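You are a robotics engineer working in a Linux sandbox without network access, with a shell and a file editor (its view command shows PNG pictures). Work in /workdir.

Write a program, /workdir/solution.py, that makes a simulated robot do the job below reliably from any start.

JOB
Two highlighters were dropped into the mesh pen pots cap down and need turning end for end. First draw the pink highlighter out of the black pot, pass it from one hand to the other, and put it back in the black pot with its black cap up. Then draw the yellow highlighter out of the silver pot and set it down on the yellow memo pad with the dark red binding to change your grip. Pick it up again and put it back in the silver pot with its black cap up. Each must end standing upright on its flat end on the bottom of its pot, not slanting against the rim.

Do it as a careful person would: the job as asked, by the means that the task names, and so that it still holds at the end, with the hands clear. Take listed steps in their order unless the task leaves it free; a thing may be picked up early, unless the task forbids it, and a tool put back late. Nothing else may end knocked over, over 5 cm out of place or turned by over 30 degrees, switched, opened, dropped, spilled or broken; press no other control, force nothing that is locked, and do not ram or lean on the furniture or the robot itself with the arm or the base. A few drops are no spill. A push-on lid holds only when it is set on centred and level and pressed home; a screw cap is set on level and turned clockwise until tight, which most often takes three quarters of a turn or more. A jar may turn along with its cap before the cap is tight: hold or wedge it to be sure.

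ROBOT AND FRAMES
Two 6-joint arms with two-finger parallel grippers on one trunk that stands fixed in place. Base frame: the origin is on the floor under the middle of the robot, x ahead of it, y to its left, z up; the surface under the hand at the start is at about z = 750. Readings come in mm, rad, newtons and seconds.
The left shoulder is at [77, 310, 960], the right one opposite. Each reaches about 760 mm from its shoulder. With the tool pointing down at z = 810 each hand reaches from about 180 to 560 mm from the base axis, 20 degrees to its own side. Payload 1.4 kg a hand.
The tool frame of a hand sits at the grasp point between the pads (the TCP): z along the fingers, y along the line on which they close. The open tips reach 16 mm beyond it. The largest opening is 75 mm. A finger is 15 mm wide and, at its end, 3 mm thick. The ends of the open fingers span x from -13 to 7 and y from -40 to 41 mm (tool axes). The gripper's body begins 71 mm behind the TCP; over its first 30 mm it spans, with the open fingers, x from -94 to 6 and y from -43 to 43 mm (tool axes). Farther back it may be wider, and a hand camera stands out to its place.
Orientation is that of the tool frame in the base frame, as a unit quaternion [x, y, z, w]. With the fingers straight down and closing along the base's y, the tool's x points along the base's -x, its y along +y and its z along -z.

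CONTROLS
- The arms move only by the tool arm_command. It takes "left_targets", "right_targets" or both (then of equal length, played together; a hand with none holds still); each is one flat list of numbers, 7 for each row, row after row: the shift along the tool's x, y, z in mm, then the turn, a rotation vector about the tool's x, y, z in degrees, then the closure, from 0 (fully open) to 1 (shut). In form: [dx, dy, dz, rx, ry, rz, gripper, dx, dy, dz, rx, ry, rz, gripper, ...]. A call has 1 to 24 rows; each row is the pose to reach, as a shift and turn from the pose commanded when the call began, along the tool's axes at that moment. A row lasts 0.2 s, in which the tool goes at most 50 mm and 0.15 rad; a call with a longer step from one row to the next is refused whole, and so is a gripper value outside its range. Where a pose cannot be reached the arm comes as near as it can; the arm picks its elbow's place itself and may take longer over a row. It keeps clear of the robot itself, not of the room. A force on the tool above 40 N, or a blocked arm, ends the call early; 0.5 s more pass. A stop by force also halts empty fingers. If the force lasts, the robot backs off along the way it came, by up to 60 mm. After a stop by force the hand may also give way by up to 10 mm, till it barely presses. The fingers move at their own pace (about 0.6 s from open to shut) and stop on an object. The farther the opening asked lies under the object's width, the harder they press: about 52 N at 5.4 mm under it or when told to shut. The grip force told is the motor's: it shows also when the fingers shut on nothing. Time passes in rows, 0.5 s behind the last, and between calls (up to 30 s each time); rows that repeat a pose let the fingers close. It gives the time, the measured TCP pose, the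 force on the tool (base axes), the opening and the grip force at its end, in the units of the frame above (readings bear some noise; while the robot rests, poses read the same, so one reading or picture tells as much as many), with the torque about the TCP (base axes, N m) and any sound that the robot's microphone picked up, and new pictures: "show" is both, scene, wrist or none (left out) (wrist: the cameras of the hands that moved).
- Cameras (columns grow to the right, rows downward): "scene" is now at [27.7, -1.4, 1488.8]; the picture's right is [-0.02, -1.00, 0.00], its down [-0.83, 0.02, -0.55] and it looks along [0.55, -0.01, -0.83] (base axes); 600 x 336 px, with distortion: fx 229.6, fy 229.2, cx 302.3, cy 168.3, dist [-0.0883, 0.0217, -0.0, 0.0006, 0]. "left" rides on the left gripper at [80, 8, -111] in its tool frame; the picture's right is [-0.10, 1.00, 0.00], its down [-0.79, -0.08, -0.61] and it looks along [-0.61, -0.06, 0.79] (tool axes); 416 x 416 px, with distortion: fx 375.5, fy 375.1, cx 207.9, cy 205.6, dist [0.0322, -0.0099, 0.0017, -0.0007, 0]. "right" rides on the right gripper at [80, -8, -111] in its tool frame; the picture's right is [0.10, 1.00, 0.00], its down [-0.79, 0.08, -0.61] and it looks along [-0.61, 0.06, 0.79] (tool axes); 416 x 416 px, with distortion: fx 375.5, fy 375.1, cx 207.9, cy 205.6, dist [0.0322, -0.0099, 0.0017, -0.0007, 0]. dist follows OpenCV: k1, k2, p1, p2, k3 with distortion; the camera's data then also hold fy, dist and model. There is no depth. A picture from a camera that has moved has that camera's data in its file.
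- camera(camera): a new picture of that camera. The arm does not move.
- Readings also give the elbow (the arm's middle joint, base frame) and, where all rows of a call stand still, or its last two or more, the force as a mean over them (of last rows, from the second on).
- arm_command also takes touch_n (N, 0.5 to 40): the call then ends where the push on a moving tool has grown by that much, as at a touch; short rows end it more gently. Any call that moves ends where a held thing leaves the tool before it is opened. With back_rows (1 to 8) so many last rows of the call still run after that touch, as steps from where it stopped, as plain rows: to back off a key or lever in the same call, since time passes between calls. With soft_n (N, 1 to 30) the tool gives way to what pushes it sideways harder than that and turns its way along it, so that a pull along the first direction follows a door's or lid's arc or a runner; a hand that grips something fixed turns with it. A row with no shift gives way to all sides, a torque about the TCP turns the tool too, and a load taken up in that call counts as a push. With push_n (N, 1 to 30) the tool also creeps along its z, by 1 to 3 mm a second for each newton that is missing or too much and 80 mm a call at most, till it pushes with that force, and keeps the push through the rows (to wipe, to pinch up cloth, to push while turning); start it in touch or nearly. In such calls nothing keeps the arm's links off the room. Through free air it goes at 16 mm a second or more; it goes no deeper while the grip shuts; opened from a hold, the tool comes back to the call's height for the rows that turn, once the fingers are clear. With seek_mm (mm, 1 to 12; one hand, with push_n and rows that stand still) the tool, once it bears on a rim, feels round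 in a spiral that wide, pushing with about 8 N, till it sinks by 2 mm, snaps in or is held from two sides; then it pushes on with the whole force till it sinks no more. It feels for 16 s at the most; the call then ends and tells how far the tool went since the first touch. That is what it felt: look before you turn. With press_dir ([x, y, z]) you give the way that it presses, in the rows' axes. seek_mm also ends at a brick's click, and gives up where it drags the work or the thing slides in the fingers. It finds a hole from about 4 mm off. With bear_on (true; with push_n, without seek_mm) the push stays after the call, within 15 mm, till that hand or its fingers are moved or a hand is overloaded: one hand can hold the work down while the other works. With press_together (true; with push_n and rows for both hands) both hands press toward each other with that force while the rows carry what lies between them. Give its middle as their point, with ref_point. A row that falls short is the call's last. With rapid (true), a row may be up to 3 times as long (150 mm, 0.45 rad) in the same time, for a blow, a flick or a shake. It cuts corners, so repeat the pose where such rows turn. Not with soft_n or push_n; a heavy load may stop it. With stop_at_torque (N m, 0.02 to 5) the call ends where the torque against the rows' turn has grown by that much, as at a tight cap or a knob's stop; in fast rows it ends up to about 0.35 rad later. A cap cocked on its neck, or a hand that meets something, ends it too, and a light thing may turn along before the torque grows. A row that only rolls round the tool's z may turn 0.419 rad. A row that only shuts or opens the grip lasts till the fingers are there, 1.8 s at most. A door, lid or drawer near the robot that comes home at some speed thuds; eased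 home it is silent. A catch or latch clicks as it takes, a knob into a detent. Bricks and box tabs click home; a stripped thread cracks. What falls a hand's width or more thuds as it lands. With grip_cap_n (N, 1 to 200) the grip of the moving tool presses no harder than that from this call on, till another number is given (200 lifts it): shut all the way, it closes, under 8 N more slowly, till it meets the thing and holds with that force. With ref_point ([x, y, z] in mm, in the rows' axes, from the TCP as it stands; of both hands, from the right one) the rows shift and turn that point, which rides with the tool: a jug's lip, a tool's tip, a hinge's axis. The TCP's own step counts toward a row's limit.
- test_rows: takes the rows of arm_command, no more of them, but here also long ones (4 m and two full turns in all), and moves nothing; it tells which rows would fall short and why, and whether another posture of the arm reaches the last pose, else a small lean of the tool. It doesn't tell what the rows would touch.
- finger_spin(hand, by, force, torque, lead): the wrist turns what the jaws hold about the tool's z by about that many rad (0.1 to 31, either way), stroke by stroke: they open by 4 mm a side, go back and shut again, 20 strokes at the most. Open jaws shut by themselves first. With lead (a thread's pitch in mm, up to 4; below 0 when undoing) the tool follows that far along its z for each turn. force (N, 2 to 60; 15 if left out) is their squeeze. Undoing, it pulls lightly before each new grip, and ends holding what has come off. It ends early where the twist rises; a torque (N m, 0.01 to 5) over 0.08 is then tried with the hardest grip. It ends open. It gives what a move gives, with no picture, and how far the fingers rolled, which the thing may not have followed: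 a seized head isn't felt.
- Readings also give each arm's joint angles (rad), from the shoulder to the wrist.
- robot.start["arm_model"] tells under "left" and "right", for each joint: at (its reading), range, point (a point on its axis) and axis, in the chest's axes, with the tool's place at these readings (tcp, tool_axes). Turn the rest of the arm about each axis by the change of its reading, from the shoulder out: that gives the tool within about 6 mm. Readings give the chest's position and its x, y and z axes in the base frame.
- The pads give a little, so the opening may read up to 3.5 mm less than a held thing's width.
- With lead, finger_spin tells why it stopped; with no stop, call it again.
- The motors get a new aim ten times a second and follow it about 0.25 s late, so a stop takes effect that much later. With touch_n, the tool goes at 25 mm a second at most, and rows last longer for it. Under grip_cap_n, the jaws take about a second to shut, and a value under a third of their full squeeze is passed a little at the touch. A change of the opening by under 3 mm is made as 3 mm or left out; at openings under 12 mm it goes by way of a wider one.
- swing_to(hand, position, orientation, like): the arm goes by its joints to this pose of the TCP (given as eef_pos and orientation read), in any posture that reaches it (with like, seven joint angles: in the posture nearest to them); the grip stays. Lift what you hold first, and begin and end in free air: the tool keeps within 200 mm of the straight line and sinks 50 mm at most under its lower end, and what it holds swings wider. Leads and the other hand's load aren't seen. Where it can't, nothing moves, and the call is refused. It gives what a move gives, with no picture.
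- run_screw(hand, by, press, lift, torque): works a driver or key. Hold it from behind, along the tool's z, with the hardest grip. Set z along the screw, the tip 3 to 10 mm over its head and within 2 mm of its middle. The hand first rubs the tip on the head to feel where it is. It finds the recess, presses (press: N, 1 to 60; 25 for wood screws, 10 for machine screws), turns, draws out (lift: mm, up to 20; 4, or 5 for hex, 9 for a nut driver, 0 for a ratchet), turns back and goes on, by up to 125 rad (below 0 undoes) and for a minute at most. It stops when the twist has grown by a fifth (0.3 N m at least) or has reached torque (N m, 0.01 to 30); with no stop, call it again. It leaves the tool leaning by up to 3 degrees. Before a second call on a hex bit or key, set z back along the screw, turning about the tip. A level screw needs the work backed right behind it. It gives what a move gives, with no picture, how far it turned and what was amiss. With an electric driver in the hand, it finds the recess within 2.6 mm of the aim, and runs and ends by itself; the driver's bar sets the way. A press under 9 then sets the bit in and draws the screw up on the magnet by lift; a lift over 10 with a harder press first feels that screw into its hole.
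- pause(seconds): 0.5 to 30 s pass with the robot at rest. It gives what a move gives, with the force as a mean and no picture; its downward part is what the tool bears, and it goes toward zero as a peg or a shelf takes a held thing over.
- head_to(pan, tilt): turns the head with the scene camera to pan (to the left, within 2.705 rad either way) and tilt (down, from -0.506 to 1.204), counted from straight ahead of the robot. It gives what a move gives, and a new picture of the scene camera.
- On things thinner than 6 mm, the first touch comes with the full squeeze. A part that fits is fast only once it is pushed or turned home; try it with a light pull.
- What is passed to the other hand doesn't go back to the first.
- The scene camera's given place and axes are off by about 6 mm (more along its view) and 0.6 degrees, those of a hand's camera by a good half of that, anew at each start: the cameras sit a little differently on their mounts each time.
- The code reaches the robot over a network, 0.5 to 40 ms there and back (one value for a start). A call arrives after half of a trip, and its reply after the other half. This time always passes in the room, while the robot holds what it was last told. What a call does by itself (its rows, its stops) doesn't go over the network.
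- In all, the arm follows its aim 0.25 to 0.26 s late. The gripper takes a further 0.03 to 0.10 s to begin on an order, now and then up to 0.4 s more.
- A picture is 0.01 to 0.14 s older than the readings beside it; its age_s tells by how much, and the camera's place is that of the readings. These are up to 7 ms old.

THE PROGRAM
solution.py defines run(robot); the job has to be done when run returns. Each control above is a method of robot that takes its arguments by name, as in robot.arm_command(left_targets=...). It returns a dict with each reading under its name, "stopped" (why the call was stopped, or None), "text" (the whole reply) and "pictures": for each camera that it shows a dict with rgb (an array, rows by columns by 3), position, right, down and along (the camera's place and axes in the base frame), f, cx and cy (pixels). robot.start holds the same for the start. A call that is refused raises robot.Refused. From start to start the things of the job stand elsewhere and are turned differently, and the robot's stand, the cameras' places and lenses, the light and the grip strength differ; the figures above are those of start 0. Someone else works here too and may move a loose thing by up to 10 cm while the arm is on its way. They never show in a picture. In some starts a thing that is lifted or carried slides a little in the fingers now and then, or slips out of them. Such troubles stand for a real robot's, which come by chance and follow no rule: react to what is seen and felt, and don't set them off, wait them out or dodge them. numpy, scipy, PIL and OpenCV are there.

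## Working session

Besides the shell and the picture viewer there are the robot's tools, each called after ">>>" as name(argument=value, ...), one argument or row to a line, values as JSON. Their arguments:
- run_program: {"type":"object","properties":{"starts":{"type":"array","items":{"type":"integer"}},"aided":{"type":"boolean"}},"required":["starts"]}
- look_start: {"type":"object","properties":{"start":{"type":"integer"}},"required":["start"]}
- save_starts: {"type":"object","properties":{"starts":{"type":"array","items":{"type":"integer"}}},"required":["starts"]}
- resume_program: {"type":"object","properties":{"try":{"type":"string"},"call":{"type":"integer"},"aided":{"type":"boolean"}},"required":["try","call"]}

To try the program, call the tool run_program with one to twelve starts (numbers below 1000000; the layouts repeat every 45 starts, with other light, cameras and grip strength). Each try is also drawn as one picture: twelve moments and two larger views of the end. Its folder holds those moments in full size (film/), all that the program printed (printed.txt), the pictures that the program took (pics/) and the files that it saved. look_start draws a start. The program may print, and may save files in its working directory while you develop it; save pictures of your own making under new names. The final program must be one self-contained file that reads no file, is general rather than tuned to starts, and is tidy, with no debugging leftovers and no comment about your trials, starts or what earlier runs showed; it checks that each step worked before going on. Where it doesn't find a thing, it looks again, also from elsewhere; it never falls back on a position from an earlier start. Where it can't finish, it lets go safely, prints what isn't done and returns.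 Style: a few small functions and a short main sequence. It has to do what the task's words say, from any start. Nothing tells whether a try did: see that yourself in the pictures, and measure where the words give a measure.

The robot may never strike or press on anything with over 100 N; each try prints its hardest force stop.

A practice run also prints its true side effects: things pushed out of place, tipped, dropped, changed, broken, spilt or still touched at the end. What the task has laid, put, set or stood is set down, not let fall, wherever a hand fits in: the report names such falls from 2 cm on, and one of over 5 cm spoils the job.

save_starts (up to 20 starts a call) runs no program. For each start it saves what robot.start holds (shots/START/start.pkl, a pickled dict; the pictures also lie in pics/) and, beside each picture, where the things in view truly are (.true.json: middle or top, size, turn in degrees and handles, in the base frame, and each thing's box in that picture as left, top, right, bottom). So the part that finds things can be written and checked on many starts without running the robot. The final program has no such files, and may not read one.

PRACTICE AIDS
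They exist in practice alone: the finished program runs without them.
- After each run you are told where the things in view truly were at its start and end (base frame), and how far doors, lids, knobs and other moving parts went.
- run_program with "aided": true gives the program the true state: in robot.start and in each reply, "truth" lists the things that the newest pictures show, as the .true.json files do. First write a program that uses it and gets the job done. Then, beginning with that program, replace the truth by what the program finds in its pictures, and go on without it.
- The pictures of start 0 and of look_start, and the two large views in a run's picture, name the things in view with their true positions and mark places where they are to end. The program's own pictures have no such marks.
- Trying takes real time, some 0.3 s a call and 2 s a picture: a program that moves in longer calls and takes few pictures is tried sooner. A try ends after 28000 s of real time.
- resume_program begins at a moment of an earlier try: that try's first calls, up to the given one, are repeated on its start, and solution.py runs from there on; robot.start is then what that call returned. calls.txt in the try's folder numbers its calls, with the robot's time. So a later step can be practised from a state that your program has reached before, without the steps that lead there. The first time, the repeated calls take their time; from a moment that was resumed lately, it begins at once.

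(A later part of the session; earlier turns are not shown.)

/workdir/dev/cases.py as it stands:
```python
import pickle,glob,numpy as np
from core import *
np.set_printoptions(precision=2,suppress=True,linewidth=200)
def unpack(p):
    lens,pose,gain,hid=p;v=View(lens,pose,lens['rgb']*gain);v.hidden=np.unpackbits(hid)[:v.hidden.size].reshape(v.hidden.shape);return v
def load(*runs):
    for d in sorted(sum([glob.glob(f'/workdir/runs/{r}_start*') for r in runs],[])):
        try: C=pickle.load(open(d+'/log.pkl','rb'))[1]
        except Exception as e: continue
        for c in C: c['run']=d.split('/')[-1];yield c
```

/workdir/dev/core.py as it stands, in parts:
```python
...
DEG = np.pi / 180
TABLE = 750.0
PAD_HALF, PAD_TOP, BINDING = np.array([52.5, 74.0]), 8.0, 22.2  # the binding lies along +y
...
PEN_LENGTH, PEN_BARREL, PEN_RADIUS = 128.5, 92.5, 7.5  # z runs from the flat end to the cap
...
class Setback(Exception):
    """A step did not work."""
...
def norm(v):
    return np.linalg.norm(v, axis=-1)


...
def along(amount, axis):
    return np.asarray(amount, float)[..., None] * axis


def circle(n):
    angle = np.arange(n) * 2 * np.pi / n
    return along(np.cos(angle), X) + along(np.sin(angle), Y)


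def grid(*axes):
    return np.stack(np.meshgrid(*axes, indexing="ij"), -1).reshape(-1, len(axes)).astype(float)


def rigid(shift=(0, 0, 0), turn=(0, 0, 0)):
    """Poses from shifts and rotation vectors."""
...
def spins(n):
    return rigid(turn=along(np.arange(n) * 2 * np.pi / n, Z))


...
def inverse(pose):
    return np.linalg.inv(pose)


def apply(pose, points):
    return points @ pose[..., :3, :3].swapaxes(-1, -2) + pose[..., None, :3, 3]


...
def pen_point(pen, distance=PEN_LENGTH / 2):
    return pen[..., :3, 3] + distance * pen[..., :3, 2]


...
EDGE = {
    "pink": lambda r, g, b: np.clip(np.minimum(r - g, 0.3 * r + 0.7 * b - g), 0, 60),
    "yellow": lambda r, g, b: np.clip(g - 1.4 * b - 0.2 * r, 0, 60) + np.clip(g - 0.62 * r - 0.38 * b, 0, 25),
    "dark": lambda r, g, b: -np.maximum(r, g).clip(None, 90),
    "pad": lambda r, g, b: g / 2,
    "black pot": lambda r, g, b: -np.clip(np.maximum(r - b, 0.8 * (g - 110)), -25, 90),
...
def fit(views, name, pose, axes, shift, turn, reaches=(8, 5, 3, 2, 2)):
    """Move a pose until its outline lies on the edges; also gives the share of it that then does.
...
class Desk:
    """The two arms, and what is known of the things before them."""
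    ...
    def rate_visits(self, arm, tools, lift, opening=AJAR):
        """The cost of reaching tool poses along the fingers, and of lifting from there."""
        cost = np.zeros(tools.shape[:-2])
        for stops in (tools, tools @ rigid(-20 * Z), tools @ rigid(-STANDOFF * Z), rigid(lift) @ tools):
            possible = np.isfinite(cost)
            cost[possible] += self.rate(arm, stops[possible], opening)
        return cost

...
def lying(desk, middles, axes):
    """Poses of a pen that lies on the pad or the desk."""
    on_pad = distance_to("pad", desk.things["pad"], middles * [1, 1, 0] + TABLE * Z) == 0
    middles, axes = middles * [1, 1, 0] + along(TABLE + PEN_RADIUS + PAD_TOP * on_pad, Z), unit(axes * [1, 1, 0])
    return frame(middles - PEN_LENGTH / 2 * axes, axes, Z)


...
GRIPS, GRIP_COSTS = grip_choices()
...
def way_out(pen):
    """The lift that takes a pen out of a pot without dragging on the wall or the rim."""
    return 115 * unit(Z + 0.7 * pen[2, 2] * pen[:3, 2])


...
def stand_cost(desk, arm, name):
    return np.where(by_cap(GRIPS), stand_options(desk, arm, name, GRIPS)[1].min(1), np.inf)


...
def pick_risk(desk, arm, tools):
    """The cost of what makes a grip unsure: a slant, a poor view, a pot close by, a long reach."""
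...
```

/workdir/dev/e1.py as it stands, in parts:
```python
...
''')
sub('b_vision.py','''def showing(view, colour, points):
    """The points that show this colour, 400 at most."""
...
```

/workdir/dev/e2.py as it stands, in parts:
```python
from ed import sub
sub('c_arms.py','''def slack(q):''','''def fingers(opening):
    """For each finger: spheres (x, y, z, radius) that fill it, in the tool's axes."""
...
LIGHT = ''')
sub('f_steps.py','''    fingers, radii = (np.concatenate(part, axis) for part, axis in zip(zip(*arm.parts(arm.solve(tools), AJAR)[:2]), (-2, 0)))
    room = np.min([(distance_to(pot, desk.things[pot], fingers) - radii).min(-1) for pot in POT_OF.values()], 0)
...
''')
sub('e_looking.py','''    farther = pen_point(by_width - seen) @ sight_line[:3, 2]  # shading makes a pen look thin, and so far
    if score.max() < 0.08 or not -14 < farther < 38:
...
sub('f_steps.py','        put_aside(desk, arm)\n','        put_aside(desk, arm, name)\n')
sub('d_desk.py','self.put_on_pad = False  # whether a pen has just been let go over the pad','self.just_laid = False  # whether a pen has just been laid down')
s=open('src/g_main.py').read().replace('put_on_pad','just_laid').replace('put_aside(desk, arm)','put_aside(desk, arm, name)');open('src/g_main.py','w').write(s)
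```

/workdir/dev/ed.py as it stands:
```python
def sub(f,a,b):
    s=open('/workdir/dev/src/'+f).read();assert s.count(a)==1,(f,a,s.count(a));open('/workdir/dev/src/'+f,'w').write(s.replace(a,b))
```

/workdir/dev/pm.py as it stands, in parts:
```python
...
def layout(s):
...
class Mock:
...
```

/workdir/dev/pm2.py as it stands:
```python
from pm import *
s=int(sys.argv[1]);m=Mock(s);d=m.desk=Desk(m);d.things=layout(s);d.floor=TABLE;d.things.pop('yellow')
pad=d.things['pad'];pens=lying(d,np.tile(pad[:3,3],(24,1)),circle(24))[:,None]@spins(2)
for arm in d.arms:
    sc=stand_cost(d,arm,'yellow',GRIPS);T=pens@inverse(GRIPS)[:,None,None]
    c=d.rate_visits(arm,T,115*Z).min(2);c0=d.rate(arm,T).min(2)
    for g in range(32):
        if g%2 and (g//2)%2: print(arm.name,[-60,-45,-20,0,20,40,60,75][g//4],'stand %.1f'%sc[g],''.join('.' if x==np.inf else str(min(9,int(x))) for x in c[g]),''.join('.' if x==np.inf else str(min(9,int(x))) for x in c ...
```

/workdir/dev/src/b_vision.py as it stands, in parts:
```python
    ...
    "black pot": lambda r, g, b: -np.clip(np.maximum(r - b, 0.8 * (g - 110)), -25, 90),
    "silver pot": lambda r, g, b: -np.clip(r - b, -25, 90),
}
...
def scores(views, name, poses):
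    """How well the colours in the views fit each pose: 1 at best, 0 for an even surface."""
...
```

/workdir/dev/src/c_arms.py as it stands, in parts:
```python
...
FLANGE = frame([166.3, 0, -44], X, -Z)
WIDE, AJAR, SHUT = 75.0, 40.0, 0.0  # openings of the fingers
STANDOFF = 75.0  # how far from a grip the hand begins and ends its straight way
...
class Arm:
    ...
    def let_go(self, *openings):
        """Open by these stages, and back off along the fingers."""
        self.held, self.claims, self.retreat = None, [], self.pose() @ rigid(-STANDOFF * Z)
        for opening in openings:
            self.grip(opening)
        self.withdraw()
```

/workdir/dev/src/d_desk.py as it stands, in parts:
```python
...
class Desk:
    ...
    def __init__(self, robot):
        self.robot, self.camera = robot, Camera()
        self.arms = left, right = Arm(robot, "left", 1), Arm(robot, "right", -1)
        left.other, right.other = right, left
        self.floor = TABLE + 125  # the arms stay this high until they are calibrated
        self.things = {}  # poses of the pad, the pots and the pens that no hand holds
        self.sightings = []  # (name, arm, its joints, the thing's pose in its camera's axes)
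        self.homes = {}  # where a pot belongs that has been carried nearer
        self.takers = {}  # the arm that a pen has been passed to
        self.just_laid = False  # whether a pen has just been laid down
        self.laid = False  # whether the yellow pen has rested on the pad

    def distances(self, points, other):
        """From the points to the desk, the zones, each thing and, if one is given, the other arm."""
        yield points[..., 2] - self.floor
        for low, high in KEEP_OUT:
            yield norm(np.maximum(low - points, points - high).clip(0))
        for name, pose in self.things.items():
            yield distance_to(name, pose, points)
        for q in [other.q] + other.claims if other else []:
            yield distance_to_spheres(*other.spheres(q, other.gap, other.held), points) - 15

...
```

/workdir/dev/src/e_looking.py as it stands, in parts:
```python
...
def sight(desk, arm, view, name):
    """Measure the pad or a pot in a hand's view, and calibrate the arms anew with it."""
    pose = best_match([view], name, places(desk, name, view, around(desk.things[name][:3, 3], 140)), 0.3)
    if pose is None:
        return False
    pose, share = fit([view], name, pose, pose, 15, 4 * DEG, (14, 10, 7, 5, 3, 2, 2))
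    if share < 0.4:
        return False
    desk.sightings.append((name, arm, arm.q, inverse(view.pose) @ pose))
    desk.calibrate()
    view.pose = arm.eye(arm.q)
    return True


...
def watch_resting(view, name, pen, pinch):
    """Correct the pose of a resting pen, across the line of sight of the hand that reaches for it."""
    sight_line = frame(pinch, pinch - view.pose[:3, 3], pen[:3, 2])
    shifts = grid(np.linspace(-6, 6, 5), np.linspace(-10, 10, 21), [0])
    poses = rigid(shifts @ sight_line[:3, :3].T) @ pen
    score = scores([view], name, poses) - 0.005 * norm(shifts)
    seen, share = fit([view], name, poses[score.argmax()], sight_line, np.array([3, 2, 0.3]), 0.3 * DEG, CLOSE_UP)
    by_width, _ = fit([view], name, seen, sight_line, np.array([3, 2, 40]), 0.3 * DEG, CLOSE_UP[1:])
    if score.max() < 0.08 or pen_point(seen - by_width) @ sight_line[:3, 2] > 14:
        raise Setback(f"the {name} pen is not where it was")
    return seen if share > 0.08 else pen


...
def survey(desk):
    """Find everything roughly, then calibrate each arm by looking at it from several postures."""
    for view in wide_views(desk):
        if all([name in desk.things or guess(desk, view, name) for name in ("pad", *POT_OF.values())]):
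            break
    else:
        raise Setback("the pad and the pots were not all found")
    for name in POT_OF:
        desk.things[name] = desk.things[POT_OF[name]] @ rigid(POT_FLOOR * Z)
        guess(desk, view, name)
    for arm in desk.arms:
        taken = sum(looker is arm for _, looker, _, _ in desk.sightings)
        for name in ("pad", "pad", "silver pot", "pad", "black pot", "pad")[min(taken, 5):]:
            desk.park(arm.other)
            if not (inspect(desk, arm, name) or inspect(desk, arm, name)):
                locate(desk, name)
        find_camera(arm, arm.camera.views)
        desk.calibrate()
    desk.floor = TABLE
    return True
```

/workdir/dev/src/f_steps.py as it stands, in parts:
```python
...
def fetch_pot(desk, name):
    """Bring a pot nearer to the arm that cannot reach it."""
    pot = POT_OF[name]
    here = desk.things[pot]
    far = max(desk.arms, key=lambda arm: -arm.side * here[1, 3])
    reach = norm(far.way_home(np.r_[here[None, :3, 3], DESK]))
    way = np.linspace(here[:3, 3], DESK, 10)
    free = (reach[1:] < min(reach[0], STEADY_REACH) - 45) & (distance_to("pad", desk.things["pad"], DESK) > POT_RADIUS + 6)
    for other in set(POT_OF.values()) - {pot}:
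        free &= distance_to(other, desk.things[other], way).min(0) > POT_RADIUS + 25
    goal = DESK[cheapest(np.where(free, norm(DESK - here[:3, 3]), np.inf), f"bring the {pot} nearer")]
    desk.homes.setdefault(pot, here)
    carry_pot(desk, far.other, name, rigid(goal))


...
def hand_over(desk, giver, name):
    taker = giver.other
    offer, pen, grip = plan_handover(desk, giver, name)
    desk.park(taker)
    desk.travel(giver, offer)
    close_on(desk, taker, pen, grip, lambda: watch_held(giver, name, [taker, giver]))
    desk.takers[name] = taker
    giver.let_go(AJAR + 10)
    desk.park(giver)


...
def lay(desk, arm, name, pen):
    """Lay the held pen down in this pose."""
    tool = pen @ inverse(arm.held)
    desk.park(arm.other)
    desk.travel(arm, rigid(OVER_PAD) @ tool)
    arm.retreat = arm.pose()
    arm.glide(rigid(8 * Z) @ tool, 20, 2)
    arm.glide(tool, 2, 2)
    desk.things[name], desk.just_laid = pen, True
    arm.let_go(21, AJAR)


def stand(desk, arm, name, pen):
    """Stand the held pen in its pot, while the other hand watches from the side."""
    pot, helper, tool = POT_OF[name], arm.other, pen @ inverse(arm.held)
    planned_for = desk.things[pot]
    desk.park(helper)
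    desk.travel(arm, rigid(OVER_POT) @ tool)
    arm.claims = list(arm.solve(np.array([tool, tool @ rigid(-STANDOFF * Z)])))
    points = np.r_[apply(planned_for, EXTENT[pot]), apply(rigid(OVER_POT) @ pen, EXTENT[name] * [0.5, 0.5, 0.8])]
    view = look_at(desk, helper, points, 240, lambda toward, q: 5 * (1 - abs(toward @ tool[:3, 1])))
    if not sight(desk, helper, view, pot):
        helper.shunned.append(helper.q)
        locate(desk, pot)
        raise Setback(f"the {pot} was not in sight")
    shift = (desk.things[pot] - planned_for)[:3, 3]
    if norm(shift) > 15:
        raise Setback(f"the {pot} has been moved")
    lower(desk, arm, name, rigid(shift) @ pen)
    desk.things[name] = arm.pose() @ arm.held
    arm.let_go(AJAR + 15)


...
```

```bash
cd /workdir/dev; cat > t17.py <<'E'
from cases import *
import core,collections,sys
variants={'base':(EDGE['silver pot'],4),'lock':(EDGE['silver pot'],.15),
 'p170':(lambda r,g,b:-np.clip(np.maximum(r-b,0.8*(g-170)),-25,90),.15),
 'p200':(lambda r,g,b:-np.clip(np.maximum(r-b,1.0*(g-200)),-25,90),.15),
 'p150':(lambda r,g,b:-np.clip(np.maximum(r-b,0.6*(g-170)),-25,90),.15),}
res=collections.defaultdict(list)
for c in load('016','018','019'):
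    if c['name']!='silver pot' or c['pose'] is None or c['k']<14: continue
    v=unpack(c['views'][0])
    for n,(e,t) in variants.items():
        EDGE['silver pot']=e
        p,s=fit([v],c['name'],c['pose'],c['pose'],15,t*DEG,(14,10,7,5,3,2,2))
        res[n].append((c['run'],c['k'],s,*p[:3,3]))
for n,r in res.items():
    runs=np.array([x[0] for x in r]);a=np.array([x[2:] for x in r]);dev=[]
    for u in set(runs):
        b=a[runs==u,1:];dev+=list(norm((b-np.median(b,0))[:,:2]))
    print(n,len(a),'share pct',np.percentile(a[:,0],[0,3,10,50]),'xy dev',np.percentile(dev,[50,80,90,97]),'z',np.percentile(abs(a[:,3]-750),[50,90,97,100]))
for k,x in enumerate(res['base']):
    if x[2]<.45: print(x[0],x[1],*[np.array(res[n][k][2:]).round(2) for n in res])
E
python t17.py
```

```text
base 132 share pct [0.29 0.36 0.47 0.57] xy dev [1.38 2.51 3.04 9.9 ] z [ 0.76  2.02  3.28 11.89]
lock 132 share pct [0.27 0.39 0.45 0.57] xy dev [1.25 2.31 2.93 3.65] z [ 0.72  1.92  2.66 12.64]
p170 132 share pct [0.4  0.47 0.51 0.58] xy dev [1.22 2.28 2.83 3.57] z [0.66 1.88 2.63 3.07]
p200 132 share pct [0.32 0.44 0.49 0.57] xy dev [1.23 2.31 2.86 3.55] z [0.73 1.95 2.6  3.35]
p150 132 share pct [0.4  0.46 0.51 0.58] xy dev [1.2  2.28 2.87 3.56] z [0.68 1.88 2.56 3.04]
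016_start14 74 [   0.3   410.13 -123.63  761.23] [   0.38  416.81 -131.32  750.36] [   0.53  417.47 -132.12  749.52] [   0.47  416.76 -131.26  750.4 ] [   0.53  417.51 -132.19  749.47]
016_start14 75 [   0.3   421.06 -132.82  745.98] [   0.41  417.86 -130.98  747.32] [   0.48  418.08 -131.06  747.17] [   0.42  417.87 -130.98  747.31] [   0.47  418.08 -131.07  747.17]
016_start14 76 [   0.37  417.33 -134.47  747.22] [   0.39  415.35 -131.87  748.3 ] [   0.48  415.58 -132.03  748.17] [   0.44  415.47 -131.91  748.2 ] [   0.47  415.51 -131.96  748.22]
016_start14 77 [   0.39  416.66 -132.83  747.98] [   0.39  415.76 -132.45  748.31] [   0.48  416.03 -132.55  748.02] [   0.44  415.8  -132.47  748.27] [   0.47  416.   -132.52  748.06]
016_start8 55 [  0.44 549.45 -16.18 751.42] [  0.45 549.59 -16.15 751.47] [  0.47 549.6  -16.16 751.42] [  0.46 549.57 -16.13 751.5 ] [  0.47 549.59 -16.14 751.45]
016_start8 97 [  0.43 549.31 -19.26 752.23] [  0.44 549.37 -19.41 752.15] [  0.44 549.53 -19.72 751.68] [  0.44 549.33 -19.38 752.14] [  0.44 549.53 -19.73 751.66]
018_start48 82 [  0.44 557.88  -5.67 751.45] [  0.43 558.02  -5.59 751.38] [  0.48 558.09  -6.48 750.61] [  0.51 557.94  -5.94 751.23] [  0.5  558.03  -6.45 750.75]
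018_start84 49 [  0.45 493.79 -79.87 749.64] [  0.45 493.59 -79.87 749.51] [  0.56 493.59 -79.88 749.47] [  0.44 493.59 -79.85 749.53] [  0.55 493.62 -79.93 749.42]
019_start18 50 [   0.4   501.19 -143.02  753.26] [   0.44  497.57 -137.69  752.04] [   0.44  497.58 -137.74  752.15] [   0.44  497.57 -137.69  752.03] [   0.43  497.59 -137.74  752.16]
019_start18 68 [   0.29  493.59 -124.42  761.89] [   0.27  492.78 -121.57  762.64] [   0.6   497.46 -133.79  751.74] [   0.51  497.09 -132.64  752.53] [   0.59  497.44 -133.77  751.74]
019_start18 69 [   0.32  498.84 -130.97  751.45] [   0.33  499.12 -131.13  750.91] [   0.42  498.89 -130.72  751.44] [   0.32  499.12 -131.13  750.91] [   0.41  498.95 -130.89  751.3 ]
```

```bash
cd /workdir/runs; grep -v "fit .* pad\|CAL\|fit .* pot" 019_start17/trace.txt | cut -c1-200 | awk '/\[15[0-9] /{f=1} f' | head -70; python3 - <<'E'
import pickle
L,_=pickle.load(open('/workdir/runs/019_start17/log.pkl','rb'))
for i in (166,167,168,191,192,193):
    n,k,r=L[i];print(i+1,n,r['text'][:330].replace('\n',' | '),r.get('left_eef_pos'),r.get('left_grasp_force'),r.get('left_finger_gap'))
E
```

```text
[154 211s]  fit 60 yellow share 0.99 moved [-0.5  0.  -0.   0.  -0.1 -6. ] mid[338.3   1.7 765. ] ax[22.4 97.5 -0.1] tilt 90.1
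[154 211s] PICK yellow
[154 211s]  plan grip the yellow pen 3.2 [0, 31, 18]
[156 218s] CLOSE_ON left alpha 60.0 skew 0.0 end [-10.3   0.    4.5] cap mid[338.3   1.7 765.5] ax[22.4 97.5  0. ] tilt 90.0
[159 222s]  fit 62 yellow share 0.39 moved [-0.1 -1.2  0.2 -0.   0.   0. ] mid[337.2   2.2 765.4] ax[22.4 97.5  0. ] tilt 90.0
[159 222s]  fit 63 yellow share 0.41 moved [-4.7  0.2 -1.1 -0.  -0.  -0. ] mid[337.1   1.1 760.7] ax[22.5 97.4  0. ] tilt 90.0
[160 223s]  glide left miss [-1.7 -0.2  0.3 -0.1  0.3 -0.3] tol 3 at [353.5  73.  800.4]
[161 224s]  fit 64 yellow share 0.47 moved [-0.1 -0.6 -0.2 -0.1  0.   0. ] mid[336.6   2.1 765.4] ax[22.5 97.4  0. ] tilt 90.0
[161 224s]  fit 65 yellow share 0.47 moved [-3.1  0.  -0.5 -0.1 -0.  -0. ] mid[336.6   1.6 762.3] ax[22.7 97.4  0. ] tilt 90.0
[165 229s]  glide left miss [ 0.4  0.9 -0.  -0.2  0.1 -0. ] tol 1.5 at [349.6  58.2 774.4]
[166 230s]  fit 66 yellow share 0.50 moved [-0.  -0.2  1.   0.   0.  -0. ] mid[337.6   2.9 765.4] ax[22.5 97.4  0.1] tilt 90.0
[166 230s]  fit 67 yellow share 0.51 moved [-3.6  0.2 -0.3 -0.  -0.  -0. ] mid[337.8   2.6 761.8] ax[22.5 97.4  0. ] tilt 90.0
[167 231s]  glide left miss [ 0.   0.2 -0.1 -0.1  0.1  0. ] tol 1.3 at [350.6  59.1 774.5]
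[168 232s]  grip left 0.0 gap 14.0
[169 234s] STOPPED stopped in row 5 (left hand): the held thing left the tool; the commanded pose is now the measured one
[169 234s] PRINT Setback: left arm: the pen slipped out
[169 234s] RECOVER
[169 234s] LOCATE yellow
[178 248s]  fit 68 yellow share 1.00 moved [-0.6 -0.1 -0.  -0.   0.3  4.6] mid[331.4   7.9 765.2] ax[24.3 97.   0.4] tilt 89.7
[178 248s] PICK yellow
[178 248s]  plan grip the yellow pen 3.1 [0, 31, 18]
[180 255s] CLOSE_ON left alpha 60.0 skew 0.0 end [-10.3   0.    4.5] cap mid[331.4   7.9 765.5] ax[24.3 97.   0. ] tilt 90.0
[183 259s]  fit 70 yellow share 0.39 moved [ 0.1 -1.1 -1.4  0.   0.   0. ] mid[330.9   6.6 765.6] ax[24.3 97.   0. ] tilt 90.0
[183 259s]  fit 71 yellow share 0.41 moved [-6.4  0.3 -1.6  0.  -0.  -0. ] mid[330.8   5.  759.2] ax[24.3 97.   0. ] tilt 90.0
[186 263s]  glide left miss [ 0.8  0.9 -0.2 -0.1  0.2  0.3] tol 3 at [348.5  77.  800.6]
[187 264s]  fit 72 yellow share 0.46 moved [-0.1 -0.1 -2.2  0.   0.   0. ] mid[331.9   7.2 765.6] ax[24.3 97.   0. ] tilt 90.0
[187 264s]  fit 73 yellow share 0.47 moved [-5.8  0.2 -0.9 -0.  -0.  -0. ] mid[332.    6.2 759.8] ax[24.3 97.   0. ] tilt 90.0
[190 268s]  glide left miss [ 0.7 -0.5 -0.1 -0.   0.3  0.2] tol 1.5 at [345.9  63.1 774.7]
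[191 269s]  fit 74 yellow share 0.50 moved [-0.1 -0.2  0.2 -0.1  0.   0. ] mid[331.8   7.4 765.5] ax[24.4 97.   0.1] tilt 89.9
[191 269s]  fit 75 yellow share 0.55 moved [-6.2  0.2 -0.5 -0.1 -0.  -0. ] mid[332.    6.9 759.3] ax[24.6 96.9  0.1] tilt 89.9
[192 270s]  glide left miss [-0.1 -0.4  0.5  0.2 -0.1 -0. ] tol 1.3 at [345.9  63.3 774.6]
[193 271s]  grip left 0.0 gap 14.0
[194 273s] STOPPED stopped in row 8 (left hand): the held thing left the tool; the commanded pose is now the measured one
[194 273s] PRINT Setback: left arm: the pen slipped out
[194 273s] RECOVER
[194 273s] LOCATE yellow
[204 289s]  fit 76 yellow share 0.92 moved [-0.8 -0.1  0.  -0.   0.4  1.9] mid[335.6  36.6 765.2] ax[23.3 97.3  0.7] tilt 89.6
[204 289s] PICK yellow
[204 289s]  plan grip the yellow pen 2.8 [0, 31, 18]
[206 295s] CLOSE_ON left alpha 60.0 skew 0.0 end [-10.3   0.    4.5] cap mid[335.6  36.6 765.5] ax[23.3 97.3  0. ] tilt 90.0
[209 300s]  fit 78 yellow share 0.37 moved [ 0.1 -1.7 -1.7 -0.   0.   0. ] mid[334.5  35.1 765.6] ax[23.3 97.2  0. ] tilt 90.0
[209 300s]  fit 79 yellow share 0.37 moved [-3.8  0.1 -0.9 -0.  -0.   0. ] mid[334.4  34.2 761.8] ax[23.4 97.2  0. ] tilt 90.0
[210 301s]  glide left miss [ 0.6 -0.   0.1  0.2  0.6 -0.3] tol 3 at [351.5 105.7 800.6]
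[211 302s]  fit 80 yellow share 0.45 moved [-0.   2.4 -3.3  0.   0.  -0. ] mid[334.8  34.7 765.6] ax[23.3 97.2  0. ] tilt 90.0
[211 302s]  fit 81 yellow share 0.46 moved [-4.   0.1 -0.6 -0.  -0.  -0. ] mid[334.8  34.  761.6] ax[23.4 97.2  0. ] tilt 90.0
[212 304s]  glide left miss [ 0.1  0.5 -0.2  0.1  0.3  0.2] tol 1.5 at [348.2  90.7 774.6]
[213 304s]  fit 82 yellow share 0.48 moved [-0.1  0.1  0.  -0.1  0.  -0. ] mid[335.   34.7 765.5] ax[23.5 97.2  0.1] tilt 89.9
[213 304s]  fit 83 yellow share 0.49 moved [-3.2  0.1 -0.3 -0.  -0.  -0. ] mid[335.1  34.4 762.3] ax[23.5 97.2  0.1] tilt 90.0
[216 308s]  glide left miss [ 0.1  0.1  0.1 -0.3 -0.4  0.2] tol 1.3 at [348.5  90.7 774.6]
[217 309s]  grip left 0.0 gap 13.6
[218 311s]  glide left miss [ 2.2 -2.  -3.5  0.7  0.   0.4] tol 10 at [347.9  90.4 889.6]
[218 311s] STAND left yellow
[225 322s]  fit 85 yellow share 0.58 moved [ 0.6  0.1  1.   0.3 -0.1 -0. ] mid[ 445.5 -133.3  931.9] ax[ -0.2  -0.3 100. ] tilt 0.2
[225 322s]  fit 87 yellow share 0.58 moved [ 0.6  0.1  4.   0.3 -0.1 -0. ] mid[ 445.5 -133.4  931.9] ax[ -0.2  -0.3 100. ] tilt 0.2
[225 322s]  held left alpha 59.9 skew 0.3 end [-11.3  -0.6   4.3] cap
[226 323s]  glide left miss [-0.4  1.   0.4 -0.1 -0.1  0. ] tol 5 at [ 443.  -123.6  986.9]
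[227 325s]  glide left miss [ 0.3  0.1  0.3  0.1 -0.3  0.1] tol 2 at [ 443.  -123.6  882.9]
[229 326s]  fit 89 yellow share 0.38 moved [ 1.2 -0.1 -0.2  0.   0.1 -0. ] mid[ 447.6 -132.8  826.4] ax[  1.   -0.3 100. ] tilt 0.6
[229 326s]  fit 91 yellow share 0.38 moved [ 1.2 -0.1 -0.2  0.   0.1 -0. ] mid[ 447.6 -132.8  826.4] ax[  1.   -0.3 100. ] tilt 0.6
[229 326s]  held left alpha 60.0 skew 0.0 end [-11.8  -0.1   5.6] cap
[231 330s]  glide left miss [-0.6 -0.3  0.7 -0.  -0.1 -0. ] tol 1.3 at [ 441.8 -122.6  875.1]
[232 331s]  grip left 55.0 gap 54.9
[233 332s]  glide left miss [-3.1 -0.3 -3.6  0.2 -0.   0.1] tol 10 at [409.2 -65.5 912.6]
[233 332s] LOCATE yellow
[241 343s]  fit 95 yellow share 0.54 moved [-0.1  0.  -0.5  0.  -0.  -3.3] mid[ 445.2 -132.3  817.8] ax[  0.1   0.2 100. ] tilt 0.1
[241 343s] LOCATE pink
[249 354s]  fit 99 pink share 0.55 moved [ 0.  -0.  -0.4 -0.   0.  -0. ] mid[482.8  77.5 817.9] ax[ -1.1   0.5 100. ] tilt 0.7
[249 354s] PRINT Both highlighters stand cap up in their pots.
[251 358s] cpu 35.687356731
167 arm_command t: 230.9 | left_eef_pos: [354.5, 59.5, 774.7] | left_orientation: [-0.623, 0.741, -0.151, -0.2] | left_force: [-2.8, 1.0, 2.0] | left_moment: [0.01, -0.03, 0.0] | left_finger_gap: 39.9 | left_grasp_force: 0.0 | left_joint angles: [0.37, 0.649, 0.0, 2.063, 0.349, 1.068, 1.789] | left_elbow: [226.9, 235.0, 1170.1] | right_eef_pos: [324.3, -377.8, 1 [354.5, 59.5, 774.7] 0.0 39.9
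168 arm_command t: 232.0 | left_eef_pos: [354.4, 59.2, 774.9] | left_orientation: [-0.623, 0.741, -0.151, -0.202] | left_force: [-3.3, 0.3, 1.1] | left_mean force: [-3.15, 0.42, 1.74] | left_moment: [0.05, -0.01, 0.03] | left_finger_gap: 14.0 | left_grasp_force: 51.4 | left_joint angles: [0.37, 0.649, 0.0, 2.063, 0.349, 1.066, 1.791] | left_elbow: [226.9, 235.0, [354.4, 59.2, 774.9] 51.4 14.0
169 arm_command t: 233.8 | left_eef_pos: [353.1, 59.8, 836.8] | left_orientation: [-0.623, 0.74, -0.149, -0.203] | left_force: [-0.3, 0.0, -0.1] | left_moment: [0.03, -0.01, 0.02] | left_finger_gap: 0.0 | left_grasp_force: 39.7 | left_joint angles: [0.37, 0.476, 0.0, 2.023, 0.569, 1.066, 1.787] | left_elbow: [191.9, 249.0, 1194.9] | right_eef_pos: [324.4, -377.5 [353.1, 59.8, 836.8] 39.7 0.0
192 arm_command t: 269.7 | left_eef_pos: [349.4, 63.6, 775.4] | left_orientation: [-0.614, 0.748, -0.148, -0.205] | left_force: [-1.5, 0.1, 0.8] | left_moment: [0.0, 0.07, -0.02] | left_finger_gap: 39.9 | left_grasp_force: 0.0 | left_joint angles: [0.361, 0.644, 0.0, 2.07, 0.37, 1.063, 1.752] | left_elbow: [227.1, 236.9, 1171.1] | right_eef_pos: [326.7, -377.1,  [349.4, 63.6, 775.4] 0.0 39.9
193 arm_command t: 270.8 | left_eef_pos: [349.3, 63.5, 775.4] | left_orientation: [-0.613, 0.748, -0.147, -0.205] | left_force: [-1.6, 0.7, 0.3] | left_mean force: [-1.96, 0.18, 0.5] | left_moment: [-0.02, -0.01, -0.01] | left_finger_gap: 14.0 | left_grasp_force: 51.2 | left_joint angles: [0.363, 0.646, 0.0, 2.07, 0.37, 1.063, 1.751] | left_elbow: [227.1, 236.9, [349.3, 63.5, 775.4] 51.2 14.0
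194 arm_command t: 272.6 | left_eef_pos: [347.3, 67.0, 887.7] | left_orientation: [-0.615, 0.747, -0.145, -0.206] | left_force: [-0.4, -0.7, -2.6] | left_moment: [0.02, -0.03, 0.03] | left_finger_gap: 0.0 | left_grasp_force: 38.9 | left_joint angles: [0.354, 0.358, 0.0, 1.957, 0.778, 1.063, 1.744] | left_elbow: [165.9, 260.9, 1207.0] | right_eef_pos: [326.6, -37 [347.3, 67.0, 887.7] 38.9 0.0
```

```bash
cd /workdir/runs; for f in */trace.txt; do awk -v f=$f '/CLOSE_ON/{c=$0} / grip .* 0.0 gap/{g=$0} /STOPPED/{print f, $1,$2,$6,$7, "|", substr(c,index(c,"CLOSE_ON")+9,62), "|", g}' $f; done | cut -c1-220
```

```text
013_start9/trace.txt [154 253s]   | left alpha 75.0 skew 0.0 end [-11.6   0.    7.6] cap mid[464.4 | [153 250s]  grip left 0.0 gap 13.8
017_start2018/trace.txt [165 218s] row 5 | right alpha 75.0 skew 0.0 end [-11.6   0.    0.6] cap mid[307. | [164 216s]  grip right 0.0 gap 13.9
017_start3019/trace.txt [189 258s] row 5 | right alpha 90.0 skew 0.0 end [-12.   0.  11.] cap mid[ 435.   | [188 256s]  grip right 0.0 gap 13.3
017_start84/trace.txt [519 700s] row 6 | right alpha -60.0 skew 0.0 end [12.3  0.   4.5] cap mid[546.5  | [518 697s]  grip right 0.0 gap 13.5
017_start84/trace.txt [542 733s] row 8 | right alpha -60.0 skew 0.0 end [12.3  0.   4.5] cap mid[534.1  | [541 731s]  grip right 0.0 gap 13.6
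017_start84/trace.txt [654 888s] row 6 | right alpha -60.0 skew 0.0 end [12.3  0.   4.5] cap mid[546.1  | [653 886s]  grip right 0.0 gap 13.5
019_start17/trace.txt [169 234s] row 5 | left alpha 60.0 skew 0.0 end [-10.3   0.    4.5] cap mid[338.3 | [168 232s]  grip left 0.0 gap 14.0
019_start17/trace.txt [194 273s] row 8 | left alpha 60.0 skew 0.0 end [-10.3   0.    4.5] cap mid[331.4 | [193 271s]  grip left 0.0 gap 14.0
```

```bash
cd /workdir/dev; python - <<'E'
from ed import sub
sub('b_vision.py','''"silver pot": lambda r, g, b: -np.clip(r - b, -25, 90),''','''"silver pot": lambda r, g, b: -np.clip(np.maximum(r - b, 0.8 * (g - 170)), -25, 90),''')
sub('e_looking.py','''    pose, share = fit([view], name, pose, pose, 15, 4 * DEG, (14, 10, 7, 5, 3, 2, 2))
''','''    tilt = 0.15 * DEG if desk.calibrated and name != "pad" else 4 * DEG
    pose, share = fit([view], name, pose, pose, 15, tilt, (14, 10, 7, 5, 3, 2, 2))
''')
sub('d_desk.py','''        self.floor = TABLE + 125  # the arms stay this high until they are calibrated
''','''        self.calibrated = False  # until then, the arms stay high above the desk
''')
sub('d_desk.py','''        yield points[..., 2] - self.floor
''','''        yield points[..., 2] - (TABLE if self.calibrated else TABLE + 125)
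''')
sub('e_looking.py','''    desk.floor = TABLE
''','''    desk.calibrated = True
''')
sub('e_looking.py','''    shifts = grid(np.linspace(-6, 6, 5), np.linspace(-10, 10, 21), [0])
    poses = rigid(shifts @ sight_line[:3, :3].T) @ pen
    score = scores([view], name, poses) - 0.005 * norm(shifts)
''','''    lengthwise, sideways, away = sight_line[:3, :3].T
    shifts = np.linspace(-10, 10, 21)
    poses = rigid(along(shifts, sideways)) @ pen
    score = scores([view], name, poses) - 0.005 * abs(shifts)
''')
sub('e_looking.py','''pen_point(seen - by_width) @ sight_line[:3, 2] > 14:
        raise Setback(f"the {name} pen is not where it was")
    return seen if share > 0.08 else pen
''','''pen_point(seen - by_width) @ away > 14:
        raise Setback(f"the {name} pen is not where it was")
    slide = pen_point(seen - pen) @ lengthwise  # trusted little, as a rim can hide the pen's end
    return rigid((slide.clip(-1.3, 1.3) - slide) * lengthwise) @ seen if share > 0.08 else pen
''')
sub('f_steps.py','arm.let_go(AJAR + 15)','arm.let_go(LOOSE, 24, AJAR + 15)')
sub('f_steps.py','arm.let_go(21, AJAR)','arm.let_go(LOOSE, 24, AJAR)')
sub('f_steps.py','giver.let_go(AJAR + 10)','giver.let_go(LOOSE, AJAR + 10)')
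sub('c_arms.py','WIDE, AJAR, SHUT = 75.0, 40.0, 0.0','WIDE, AJAR, LOOSE, SHUT = 75.0, 40.0, 18.0, 0.0')
sub('f_steps.py','STEADY_REACH) - 45)','STEADY_REACH) - 110)')
E
sh build.sh; cat pm.py; grep -n "floor" *.py | grep -v "^core" | head
```

```text
"planner test on a kinematic mock"
import sys,pickle,json,time,core
from core import *
np.set_printoptions(precision=1,suppress=True,linewidth=200)
def layout(s):
    T=[t for c in('scene','left','right') for t in json.load(open(f'/workdir/shots/{s}/pics/000_{c}.true.json'))['things']]
    pots=sorted({tuple((t.get('centre') or t['top'])[:2]) for t in T if t['name'].startswith('pen pot')},key=lambda c:-c[1])
    pad=[t for t in T if t['name']=='memo pad'][0];rng=np.random.default_rng(s)
    if len(pots)<2: pots=pots+[(470,-90)] if pots[0][1]>20 else [(520,170)]+pots
    out={'pad':rigid([*pad['centre'][:2],750],pad['yaw']*DEG*Z)}
    for (n,p),c in zip(POT_OF.items(),pots):
        c=np.r_[c,750.];out[p]=rigid(c);a=[t for t in T if t['name']=='highlighter' and norm(t['centre'][:2]-c[:2])<30]
        d=unit((a[0]['centre']-c)*[1,1,0]) if a else circle(360)[rng.integers(360)]
        foot=c-26.5*d+7.6*Z;P=frame(foot,c+28.5*d+98*Z-foot)@FLIP;out[n]=frame(P[:3,3],P[:3,2],Z)
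    return out
class Mock:
    class Refused(Exception): pass
    def __init__(s,n):
        s.start=pickle.load(open(f'/workdir/shots/{n}/start.pkl','rb'));s.r=dict(s.start);s.t=0;s.n=0
    def test_rows(s,**k): return {'text':''}
    def arm_command(s,show=None,**k):
        for h,side in(('left',1),('right',-1)):
            if h+'_targets' in k:
                a=np.reshape(k[h+'_targets'],(-1,7));assert len(a)<=24
                P=rigid(a[:,:3],a[:,3:6]*DEG);d=between(np.r_[np.eye(4)[None],P[:-1]],P)
                assert norm(d[:,:3]).max()<50 and norm(d[:,3:]).max()<.15,d
                arm=s.desk.arms[side<0];q=joints_for(side,links(side,arm.aim)[-1]@P[-1])-arm.lead
                s.r[h+'_joint angles']=np.insert(q,2,0);s.r[h+'_finger_gap']=max(14,75*(1-a[-1,6]))
        s.t+=.2*len(a)+.5;s.n+=1;s.r['stopped']=None;s.r['text']='';return s.r
core.snapshot=lambda arm,t:type('V',(),{'pose':arm.eye(arm.q)})
core.scores=lambda v,n,P:np.ones(len(P))
core.sight=lambda *a:True
core.watch_resting=lambda v,n,p,q:p
core.best_match=lambda v,n,P,l:P[len(P)//2]
core.fit=lambda v,n,p,*a:(p,1)
core.watch_held=lambda h,n,l:h.pose()@h.held
def _loc(d,n):
    if n not in d.things: d.things[n]=rigid(d.things[POT_OF[n]][:3,3]-d.homes[POT_OF[n]][:3,3])@layout(s)[n]
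core.locate=_loc
info=[]
def wrap(name):
    f=getattr(core,name)
    def g(*a):
        r=f(*a);c=np.asarray(a[0])[r]
        if a[1]!="take the pen" and (a[1]!="get a view" and np.size(a[0])>6 or c>9): info.append(f'{a[1].split()[0]} {c:.1f}'+(f' {"LR"[r[0]]}{[-75,-60,-45,-20,0,20,40,60,75,90,105][r[1]//4]}{"dt"[r[1]//2%2]}' if len(r)==3 else ''))
        return r
    setattr(core,name,g)
wrap('cheapest')
_co=core.close_on
def co(d,arm,pen,g,o):
    t=pen@inverse(g);P=[p for o in(40,27,14) for p in arm.parts(arm.solve(t),o)[:2]]
    r=min((distance_to(p,d.things[p],c)-rr).min() for c,rr in P for p in POT_OF.values())
    if r<20: info.append(f'room {r:.1f} s{abs(t[2,1]):.1f} reach {norm(t[:2,3]-[60,300*arm.side]):.0f}')
    return _co(d,arm,pen,g,o)
core.close_on=co
if __name__=='__main__':
  for s in (map(int,sys.argv[1:]) if sys.argv[1:] else range(45)):
    m=Mock(s);d=m.desk=Desk(m);d.things=layout(s);d.floor=TABLE;t=time.process_time();info.clear()
    far=norm(d.things['black pot'][:2,3]-[60,-300])
    def say(*a):
        info.append('!'+' '.join(map(str,a)))
        if sum(x[0]=='!' for x in info)>2: raise KeyboardInterrupt
    core.print=say
    for n in POT_OF:
        try: info.append(str(core.persist(d,30,core.advance,n)))
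        except KeyboardInterrupt: info[:]=[x.lstrip('!') for x in info];d.arms[0].held=d.arms[1].held=None
    print(s,int(far),' | '.join(dict.fromkeys(info)),f't={m.t:.0f} n={m.n} cpu={time.process_time()-t:.0f}',flush=True)
pm.py:58:    m=Mock(s);d=m.desk=Desk(m);d.things=layout(s);d.floor=TABLE;t=time.process_time();info.clear()
pm2.py:2:s=int(sys.argv[1]);m=Mock(s);d=m.desk=Desk(m);d.things=layout(s);d.floor=TABLE;d.things.pop('yellow')
```

```bash
cd /workdir/dev; sed -i 's/d.floor=TABLE/d.calibrated=True/' pm.py pm2.py; cat > t18.py <<'E'
"which direct yellow plans exist in cramped layouts"
from pm import *
import pm
A=[-75,-60,-45,-20,0,20,40,60,75,90,105]
for s in map(int,sys.argv[1:]):
    m=Mock(s);d=m.desk=Desk(m);d.things=layout(s);d.calibrated=True
    d.things['pink']=d.things['black pot']@rigid(4*Z);pen=d.things.pop('yellow')
    print(s,{n:T[:2,3] for n,T in d.things.items()})
    pad=d.things['pad'];spots=grid(np.linspace(-40,40,5),np.linspace(-60,60,7),[0])[:,None];axes=circle(36)
    pens=lying(d,apply(pad,spots),axes@pad[:3,:3].T).reshape(-1,1,4,4)@spins(2)
    over=(abs(spots)+PEN_LENGTH/2*abs(axes)-[*PAD_HALF,0]).clip(0).sum(-1).ravel()
    for arm in d.arms:
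        st=stand_cost(d,arm,'yellow')
        tools=(pen@spins(36))@inverse(GRIPS)[:,None];d.things['yellow']=pen
        pk=(d.rate_visits(arm,tools,way_out(pen))+pick_risk(d,arm,tools)).min(1);d.things.pop('yellow')
        arm.ok=np.array([d.rate_visits(arm,pens@inverse(g),115*Z).min(1) for g in GRIPS]);arm.st=st;arm.pk=pk
        for g in range(len(GRIPS)):
            if np.isfinite(arm.ok[g]).any() or np.isfinite(pk[g]): print(' ',arm.name,A[g//4],'dt'[g//2%2],'flat cap'.split()[g%2],f'pick {pk[g]:.1f} stand {st[g]:.1f} padposes {np.isfinite(arm.ok[g]).sum()}')
    first=np.min([(a.ok+a.pk[:,None]).min(0) for a in d.arms],0);last=np.min([(a.ok+a.st[:,None]).min(0) for a in d.arms],0)
    tot=first+last+over/15;k=tot.argmin();print(' direct',tot[k],np.isfinite(tot).sum(),over[k],pen_point(pens[k,0]),pens[k,0,:3,2]*100)
    two=min(((a.ok+first).min(1)+(a.ok+last).min(1)).min() for a in d.arms);print(' two lays',two)
E
python t18.py 34 39
```

```text
34 {'pad': array([563.,  55.]), 'black pot': array([556., 263.]), 'pink': array([556., 263.]), 'silver pot': array([500., -80.])}
  left -75 d flat pick inf stand inf padposes 90
  left -75 d cap pick inf stand inf padposes 89
  left -75 t flat pick inf stand inf padposes 220
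  left -75 t cap pick inf stand inf padposes 210
  left -60 d flat pick inf stand inf padposes 90
  left -60 d cap pick inf stand inf padposes 84
  left -60 t flat pick inf stand inf padposes 337
  left -60 t cap pick inf stand inf padposes 335
  left -45 d flat pick inf stand inf padposes 86
  left -45 d cap pick inf stand inf padposes 85
  left -45 t flat pick inf stand inf padposes 330
  left -45 t cap pick inf stand inf padposes 330
  left 60 d flat pick inf stand inf padposes 10
  left 60 d cap pick inf stand 0.2 padposes 10
  left 60 t flat pick inf stand inf padposes 31
  left 60 t cap pick inf stand 0.1 padposes 31
  left 75 d flat pick inf stand inf padposes 7
  left 75 d cap pick inf stand 0.3 padposes 6
  left 75 t flat pick 10.3 stand inf padposes 30
  left 75 t cap pick inf stand 0.3 padposes 35
  left 90 d flat pick 10.7 stand inf padposes 9
  left 90 d cap pick inf stand 4.4 padposes 5
  left 90 t flat pick 3.7 stand inf padposes 26
  left 90 t cap pick inf stand 4.5 padposes 26
  left 105 d flat pick 5.0 stand inf padposes 4
  left 105 d cap pick inf stand inf padposes 5
  left 105 t flat pick 3.9 stand inf padposes 3
  left 105 t cap pick inf stand inf padposes 4
  right -75 d flat pick inf stand inf padposes 12
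  right -75 d cap pick inf stand inf padposes 11
  right -75 t flat pick inf stand inf padposes 10
  right -75 t cap pick inf stand inf padposes 10
  right -60 d flat pick inf stand inf padposes 37
  right -60 d cap pick inf stand 2.4 padposes 35
  right -60 t flat pick 12.5 stand inf padposes 95
  right -60 t cap pick inf stand 1.9 padposes 90
  right -45 d flat pick inf stand inf padposes 49
  right -45 d cap pick inf stand 1.4 padposes 48
  right -45 t flat pick 8.1 stand inf padposes 153
  right -45 t cap pick inf stand 1.3 padposes 149
  right -20 t flat pick 3.9 stand inf padposes 0
  right 0 t flat pick 3.5 stand inf padposes 0
  right 20 t flat pick 3.9 stand inf padposes 0
  right 40 d flat pick 10.1 stand inf padposes 0
  right 40 t flat pick 6.2 stand inf padposes 0
  right 60 d flat pick inf stand inf padposes 8
  right 60 d cap pick inf stand 0.3 padposes 9
  right 60 t flat pick 12.7 stand inf padposes 12
  right 60 t cap pick inf stand 0.3 padposes 12
  right 75 d flat pick inf stand inf padposes 3
  right 75 d cap pick inf stand 0.7 padposes 3
  right 75 t flat pick 12.5 stand inf padposes 4
  right 75 t cap pick inf stand 0.7 padposes 4
  right 90 t flat pick 14.5 stand inf padposes 0
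 direct inf 0 51.75 [613.4   3.4 765.5] [20.8 97.8  0. ]
 two lays 25.1087612518382
39 {'pad': array([554.,  30.]), 'black pot': array([520., 170.]), 'pink': array([520., 170.]), 'silver pot': array([500., -80.])}
  left -75 d flat pick inf stand inf padposes 49
  left -75 d cap pick inf stand inf padposes 51
  left -75 t flat pick inf stand inf padposes 122
  left -75 t cap pick inf stand inf padposes 118
  left -60 d flat pick inf stand inf padposes 55
  left -60 d cap pick inf stand inf padposes 49
  left -60 t flat pick inf stand inf padposes 195
  left -60 t cap pick inf stand inf padposes 192
  left -45 d flat pick inf stand inf padposes 63
  left -45 d cap pick inf stand inf padposes 61
  left -45 t flat pick inf stand inf padposes 192
  left -45 t cap pick inf stand inf padposes 192
  left 60 d flat pick inf stand inf padposes 14
  left 60 d cap pick inf stand 0.2 padposes 10
  left 60 t flat pick inf stand inf padposes 25
  left 60 t cap pick inf stand 0.1 padposes 25
  left 75 d flat pick inf stand inf padposes 9
  left 75 d cap pick inf stand 0.3 padposes 9
  left 75 t flat pick 10.3 stand inf padposes 19
  left 75 t cap pick inf stand 0.3 padposes 18
  left 90 d flat pick 10.6 stand inf padposes 6
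  left 90 d cap pick inf stand 4.5 padposes 5
  left 90 t flat pick 3.7 stand inf padposes 10
  left 90 t cap pick inf stand 4.9 padposes 10
  left 105 d flat pick 7.0 stand inf padposes 0
  left 105 t flat pick 5.7 stand inf padposes 0
  right -75 d flat pick inf stand inf padposes 17
  right -75 d cap pick inf stand inf padposes 15
  right -75 t flat pick inf stand inf padposes 21
  right -75 t cap pick inf stand inf padposes 17
  right -60 d flat pick inf stand inf padposes 42
  right -60 d cap pick inf stand 2.4 padposes 36
  right -60 t flat pick 12.5 stand inf padposes 92
  right -60 t cap pick inf stand 1.9 padposes 91
  right -45 d flat pick inf stand inf padposes 54
  right -45 d cap pick inf stand 1.4 padposes 52
  right -45 t flat pick 8.1 stand inf padposes 139
  right -45 t cap pick inf stand 1.3 padposes 139
  right -20 t flat pick 3.9 stand inf padposes 0
  right 0 t flat pick 3.5 stand inf padposes 0
  right 20 t flat pick 3.9 stand inf padposes 0
  right 40 d flat pick 10.2 stand inf padposes 0
  right 40 t flat pick 6.2 stand inf padposes 0
  right 60 d flat pick inf stand inf padposes 11
  right 60 d cap pick inf stand 0.3 padposes 9
  right 60 t flat pick 12.7 stand inf padposes 23
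  right 60 t cap pick inf stand 0.3 padposes 25
  right 75 d flat pick inf stand inf padposes 10
  right 75 d cap pick inf stand 0.7 padposes 7
  right 75 t flat pick 12.5 stand inf padposes 14
  right 75 t cap pick inf stand 0.7 padposes 14
  right 90 d flat pick inf stand inf padposes 3
  right 90 d cap pick inf stand inf padposes 3
  right 90 t flat pick 14.5 stand inf padposes 3
  right 90 t cap pick inf stand inf padposes 3
 direct inf 0 51.75 [612.6 -12.1 765.5] [ 3.5 99.9  0. ]
 two lays inf
```

```bash
cd /workdir/dev; awk 'length>120{print FILENAME":"FNR": "$0}' src/*.py; python -c "import pyflakes" 2>&1; python -c "import scipy,numpy,cv2;print(scipy.__version__,numpy.__version__,cv2.__version__)"
```

```text
src/c_arms.py:159:         effort = np.max([norm(steps[:, :3]) / pace, norm(steps[:, 3:]) / 0.14, abs(np.diff(aims, axis=0)).max(1) / 0.15], 0)
src/d_desk.py:59:         return np.array([arm.self_room(q)] + [(distance - radii).min(-1) for distance in self.distances(centres, other)])
src/d_desk.py:91:             gone = np.cumsum(norm(np.diff(arm.pose(paths)[..., :3, 3], axis=1, prepend=arm.pose()[:3, 3] + 0 * paths[:, :1, :3])), 1)
src/e_looking.py:132:         twins = sum((unit(np.cross(toward, axis)) @ unit(np.cross(view.pose[:3, 3] - pen_point(pen), axis))) ** 2 for view in views)
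src/e_looking.py:222:     poses = grip @ rigid(along(changes[:, 2], Y), along(changes[:, 0], Y)) @ inverse(grip) @ pen @ rigid(along(changes[:, 1], Z))
src/e_looking.py:224:     fits = [fit(views, name, start, grip, np.array([3, 1, 3]), np.array([0.5, 3, 0.5]) * DEG, CLOSE_UP) for start in (pen, slid)]
src/f_steps.py:102:     rim = frame(start[:3, 3] + POT_WALL * radial + (POT_RIM - 9) * Z, -Z, np.cross(Z, radial) * np.repeat([1, -1], 24)[:, None])
src/f_steps.py:132:     free = (reach[1:] < min(reach[0], STEADY_REACH) - 110) & (distance_to("pad", desk.things["pad"], DESK) > POT_RADIUS + 6)
src/f_steps.py:190:     give, take = desk.rate_visits(giver, offers, -30 * Z), desk.rate_visits(taker, takes, -30 * Z) + grip_cost[grips, None]
src/f_steps.py:267:     feet = RANDOM.choice(DESK[(DESK[:, 0] > 280) & (DESK[:, 0] < 500) & (abs(DESK[:, 1]) < 220)], len(axes)) + PEN_RADIUS * Z
Traceback (most recent call last):
  File "<string>", line 1, in <module>
    import pyflakes
ModuleNotFoundError: No module named 'pyflakes'
1.16.1 2.3.5 4.12.0
```

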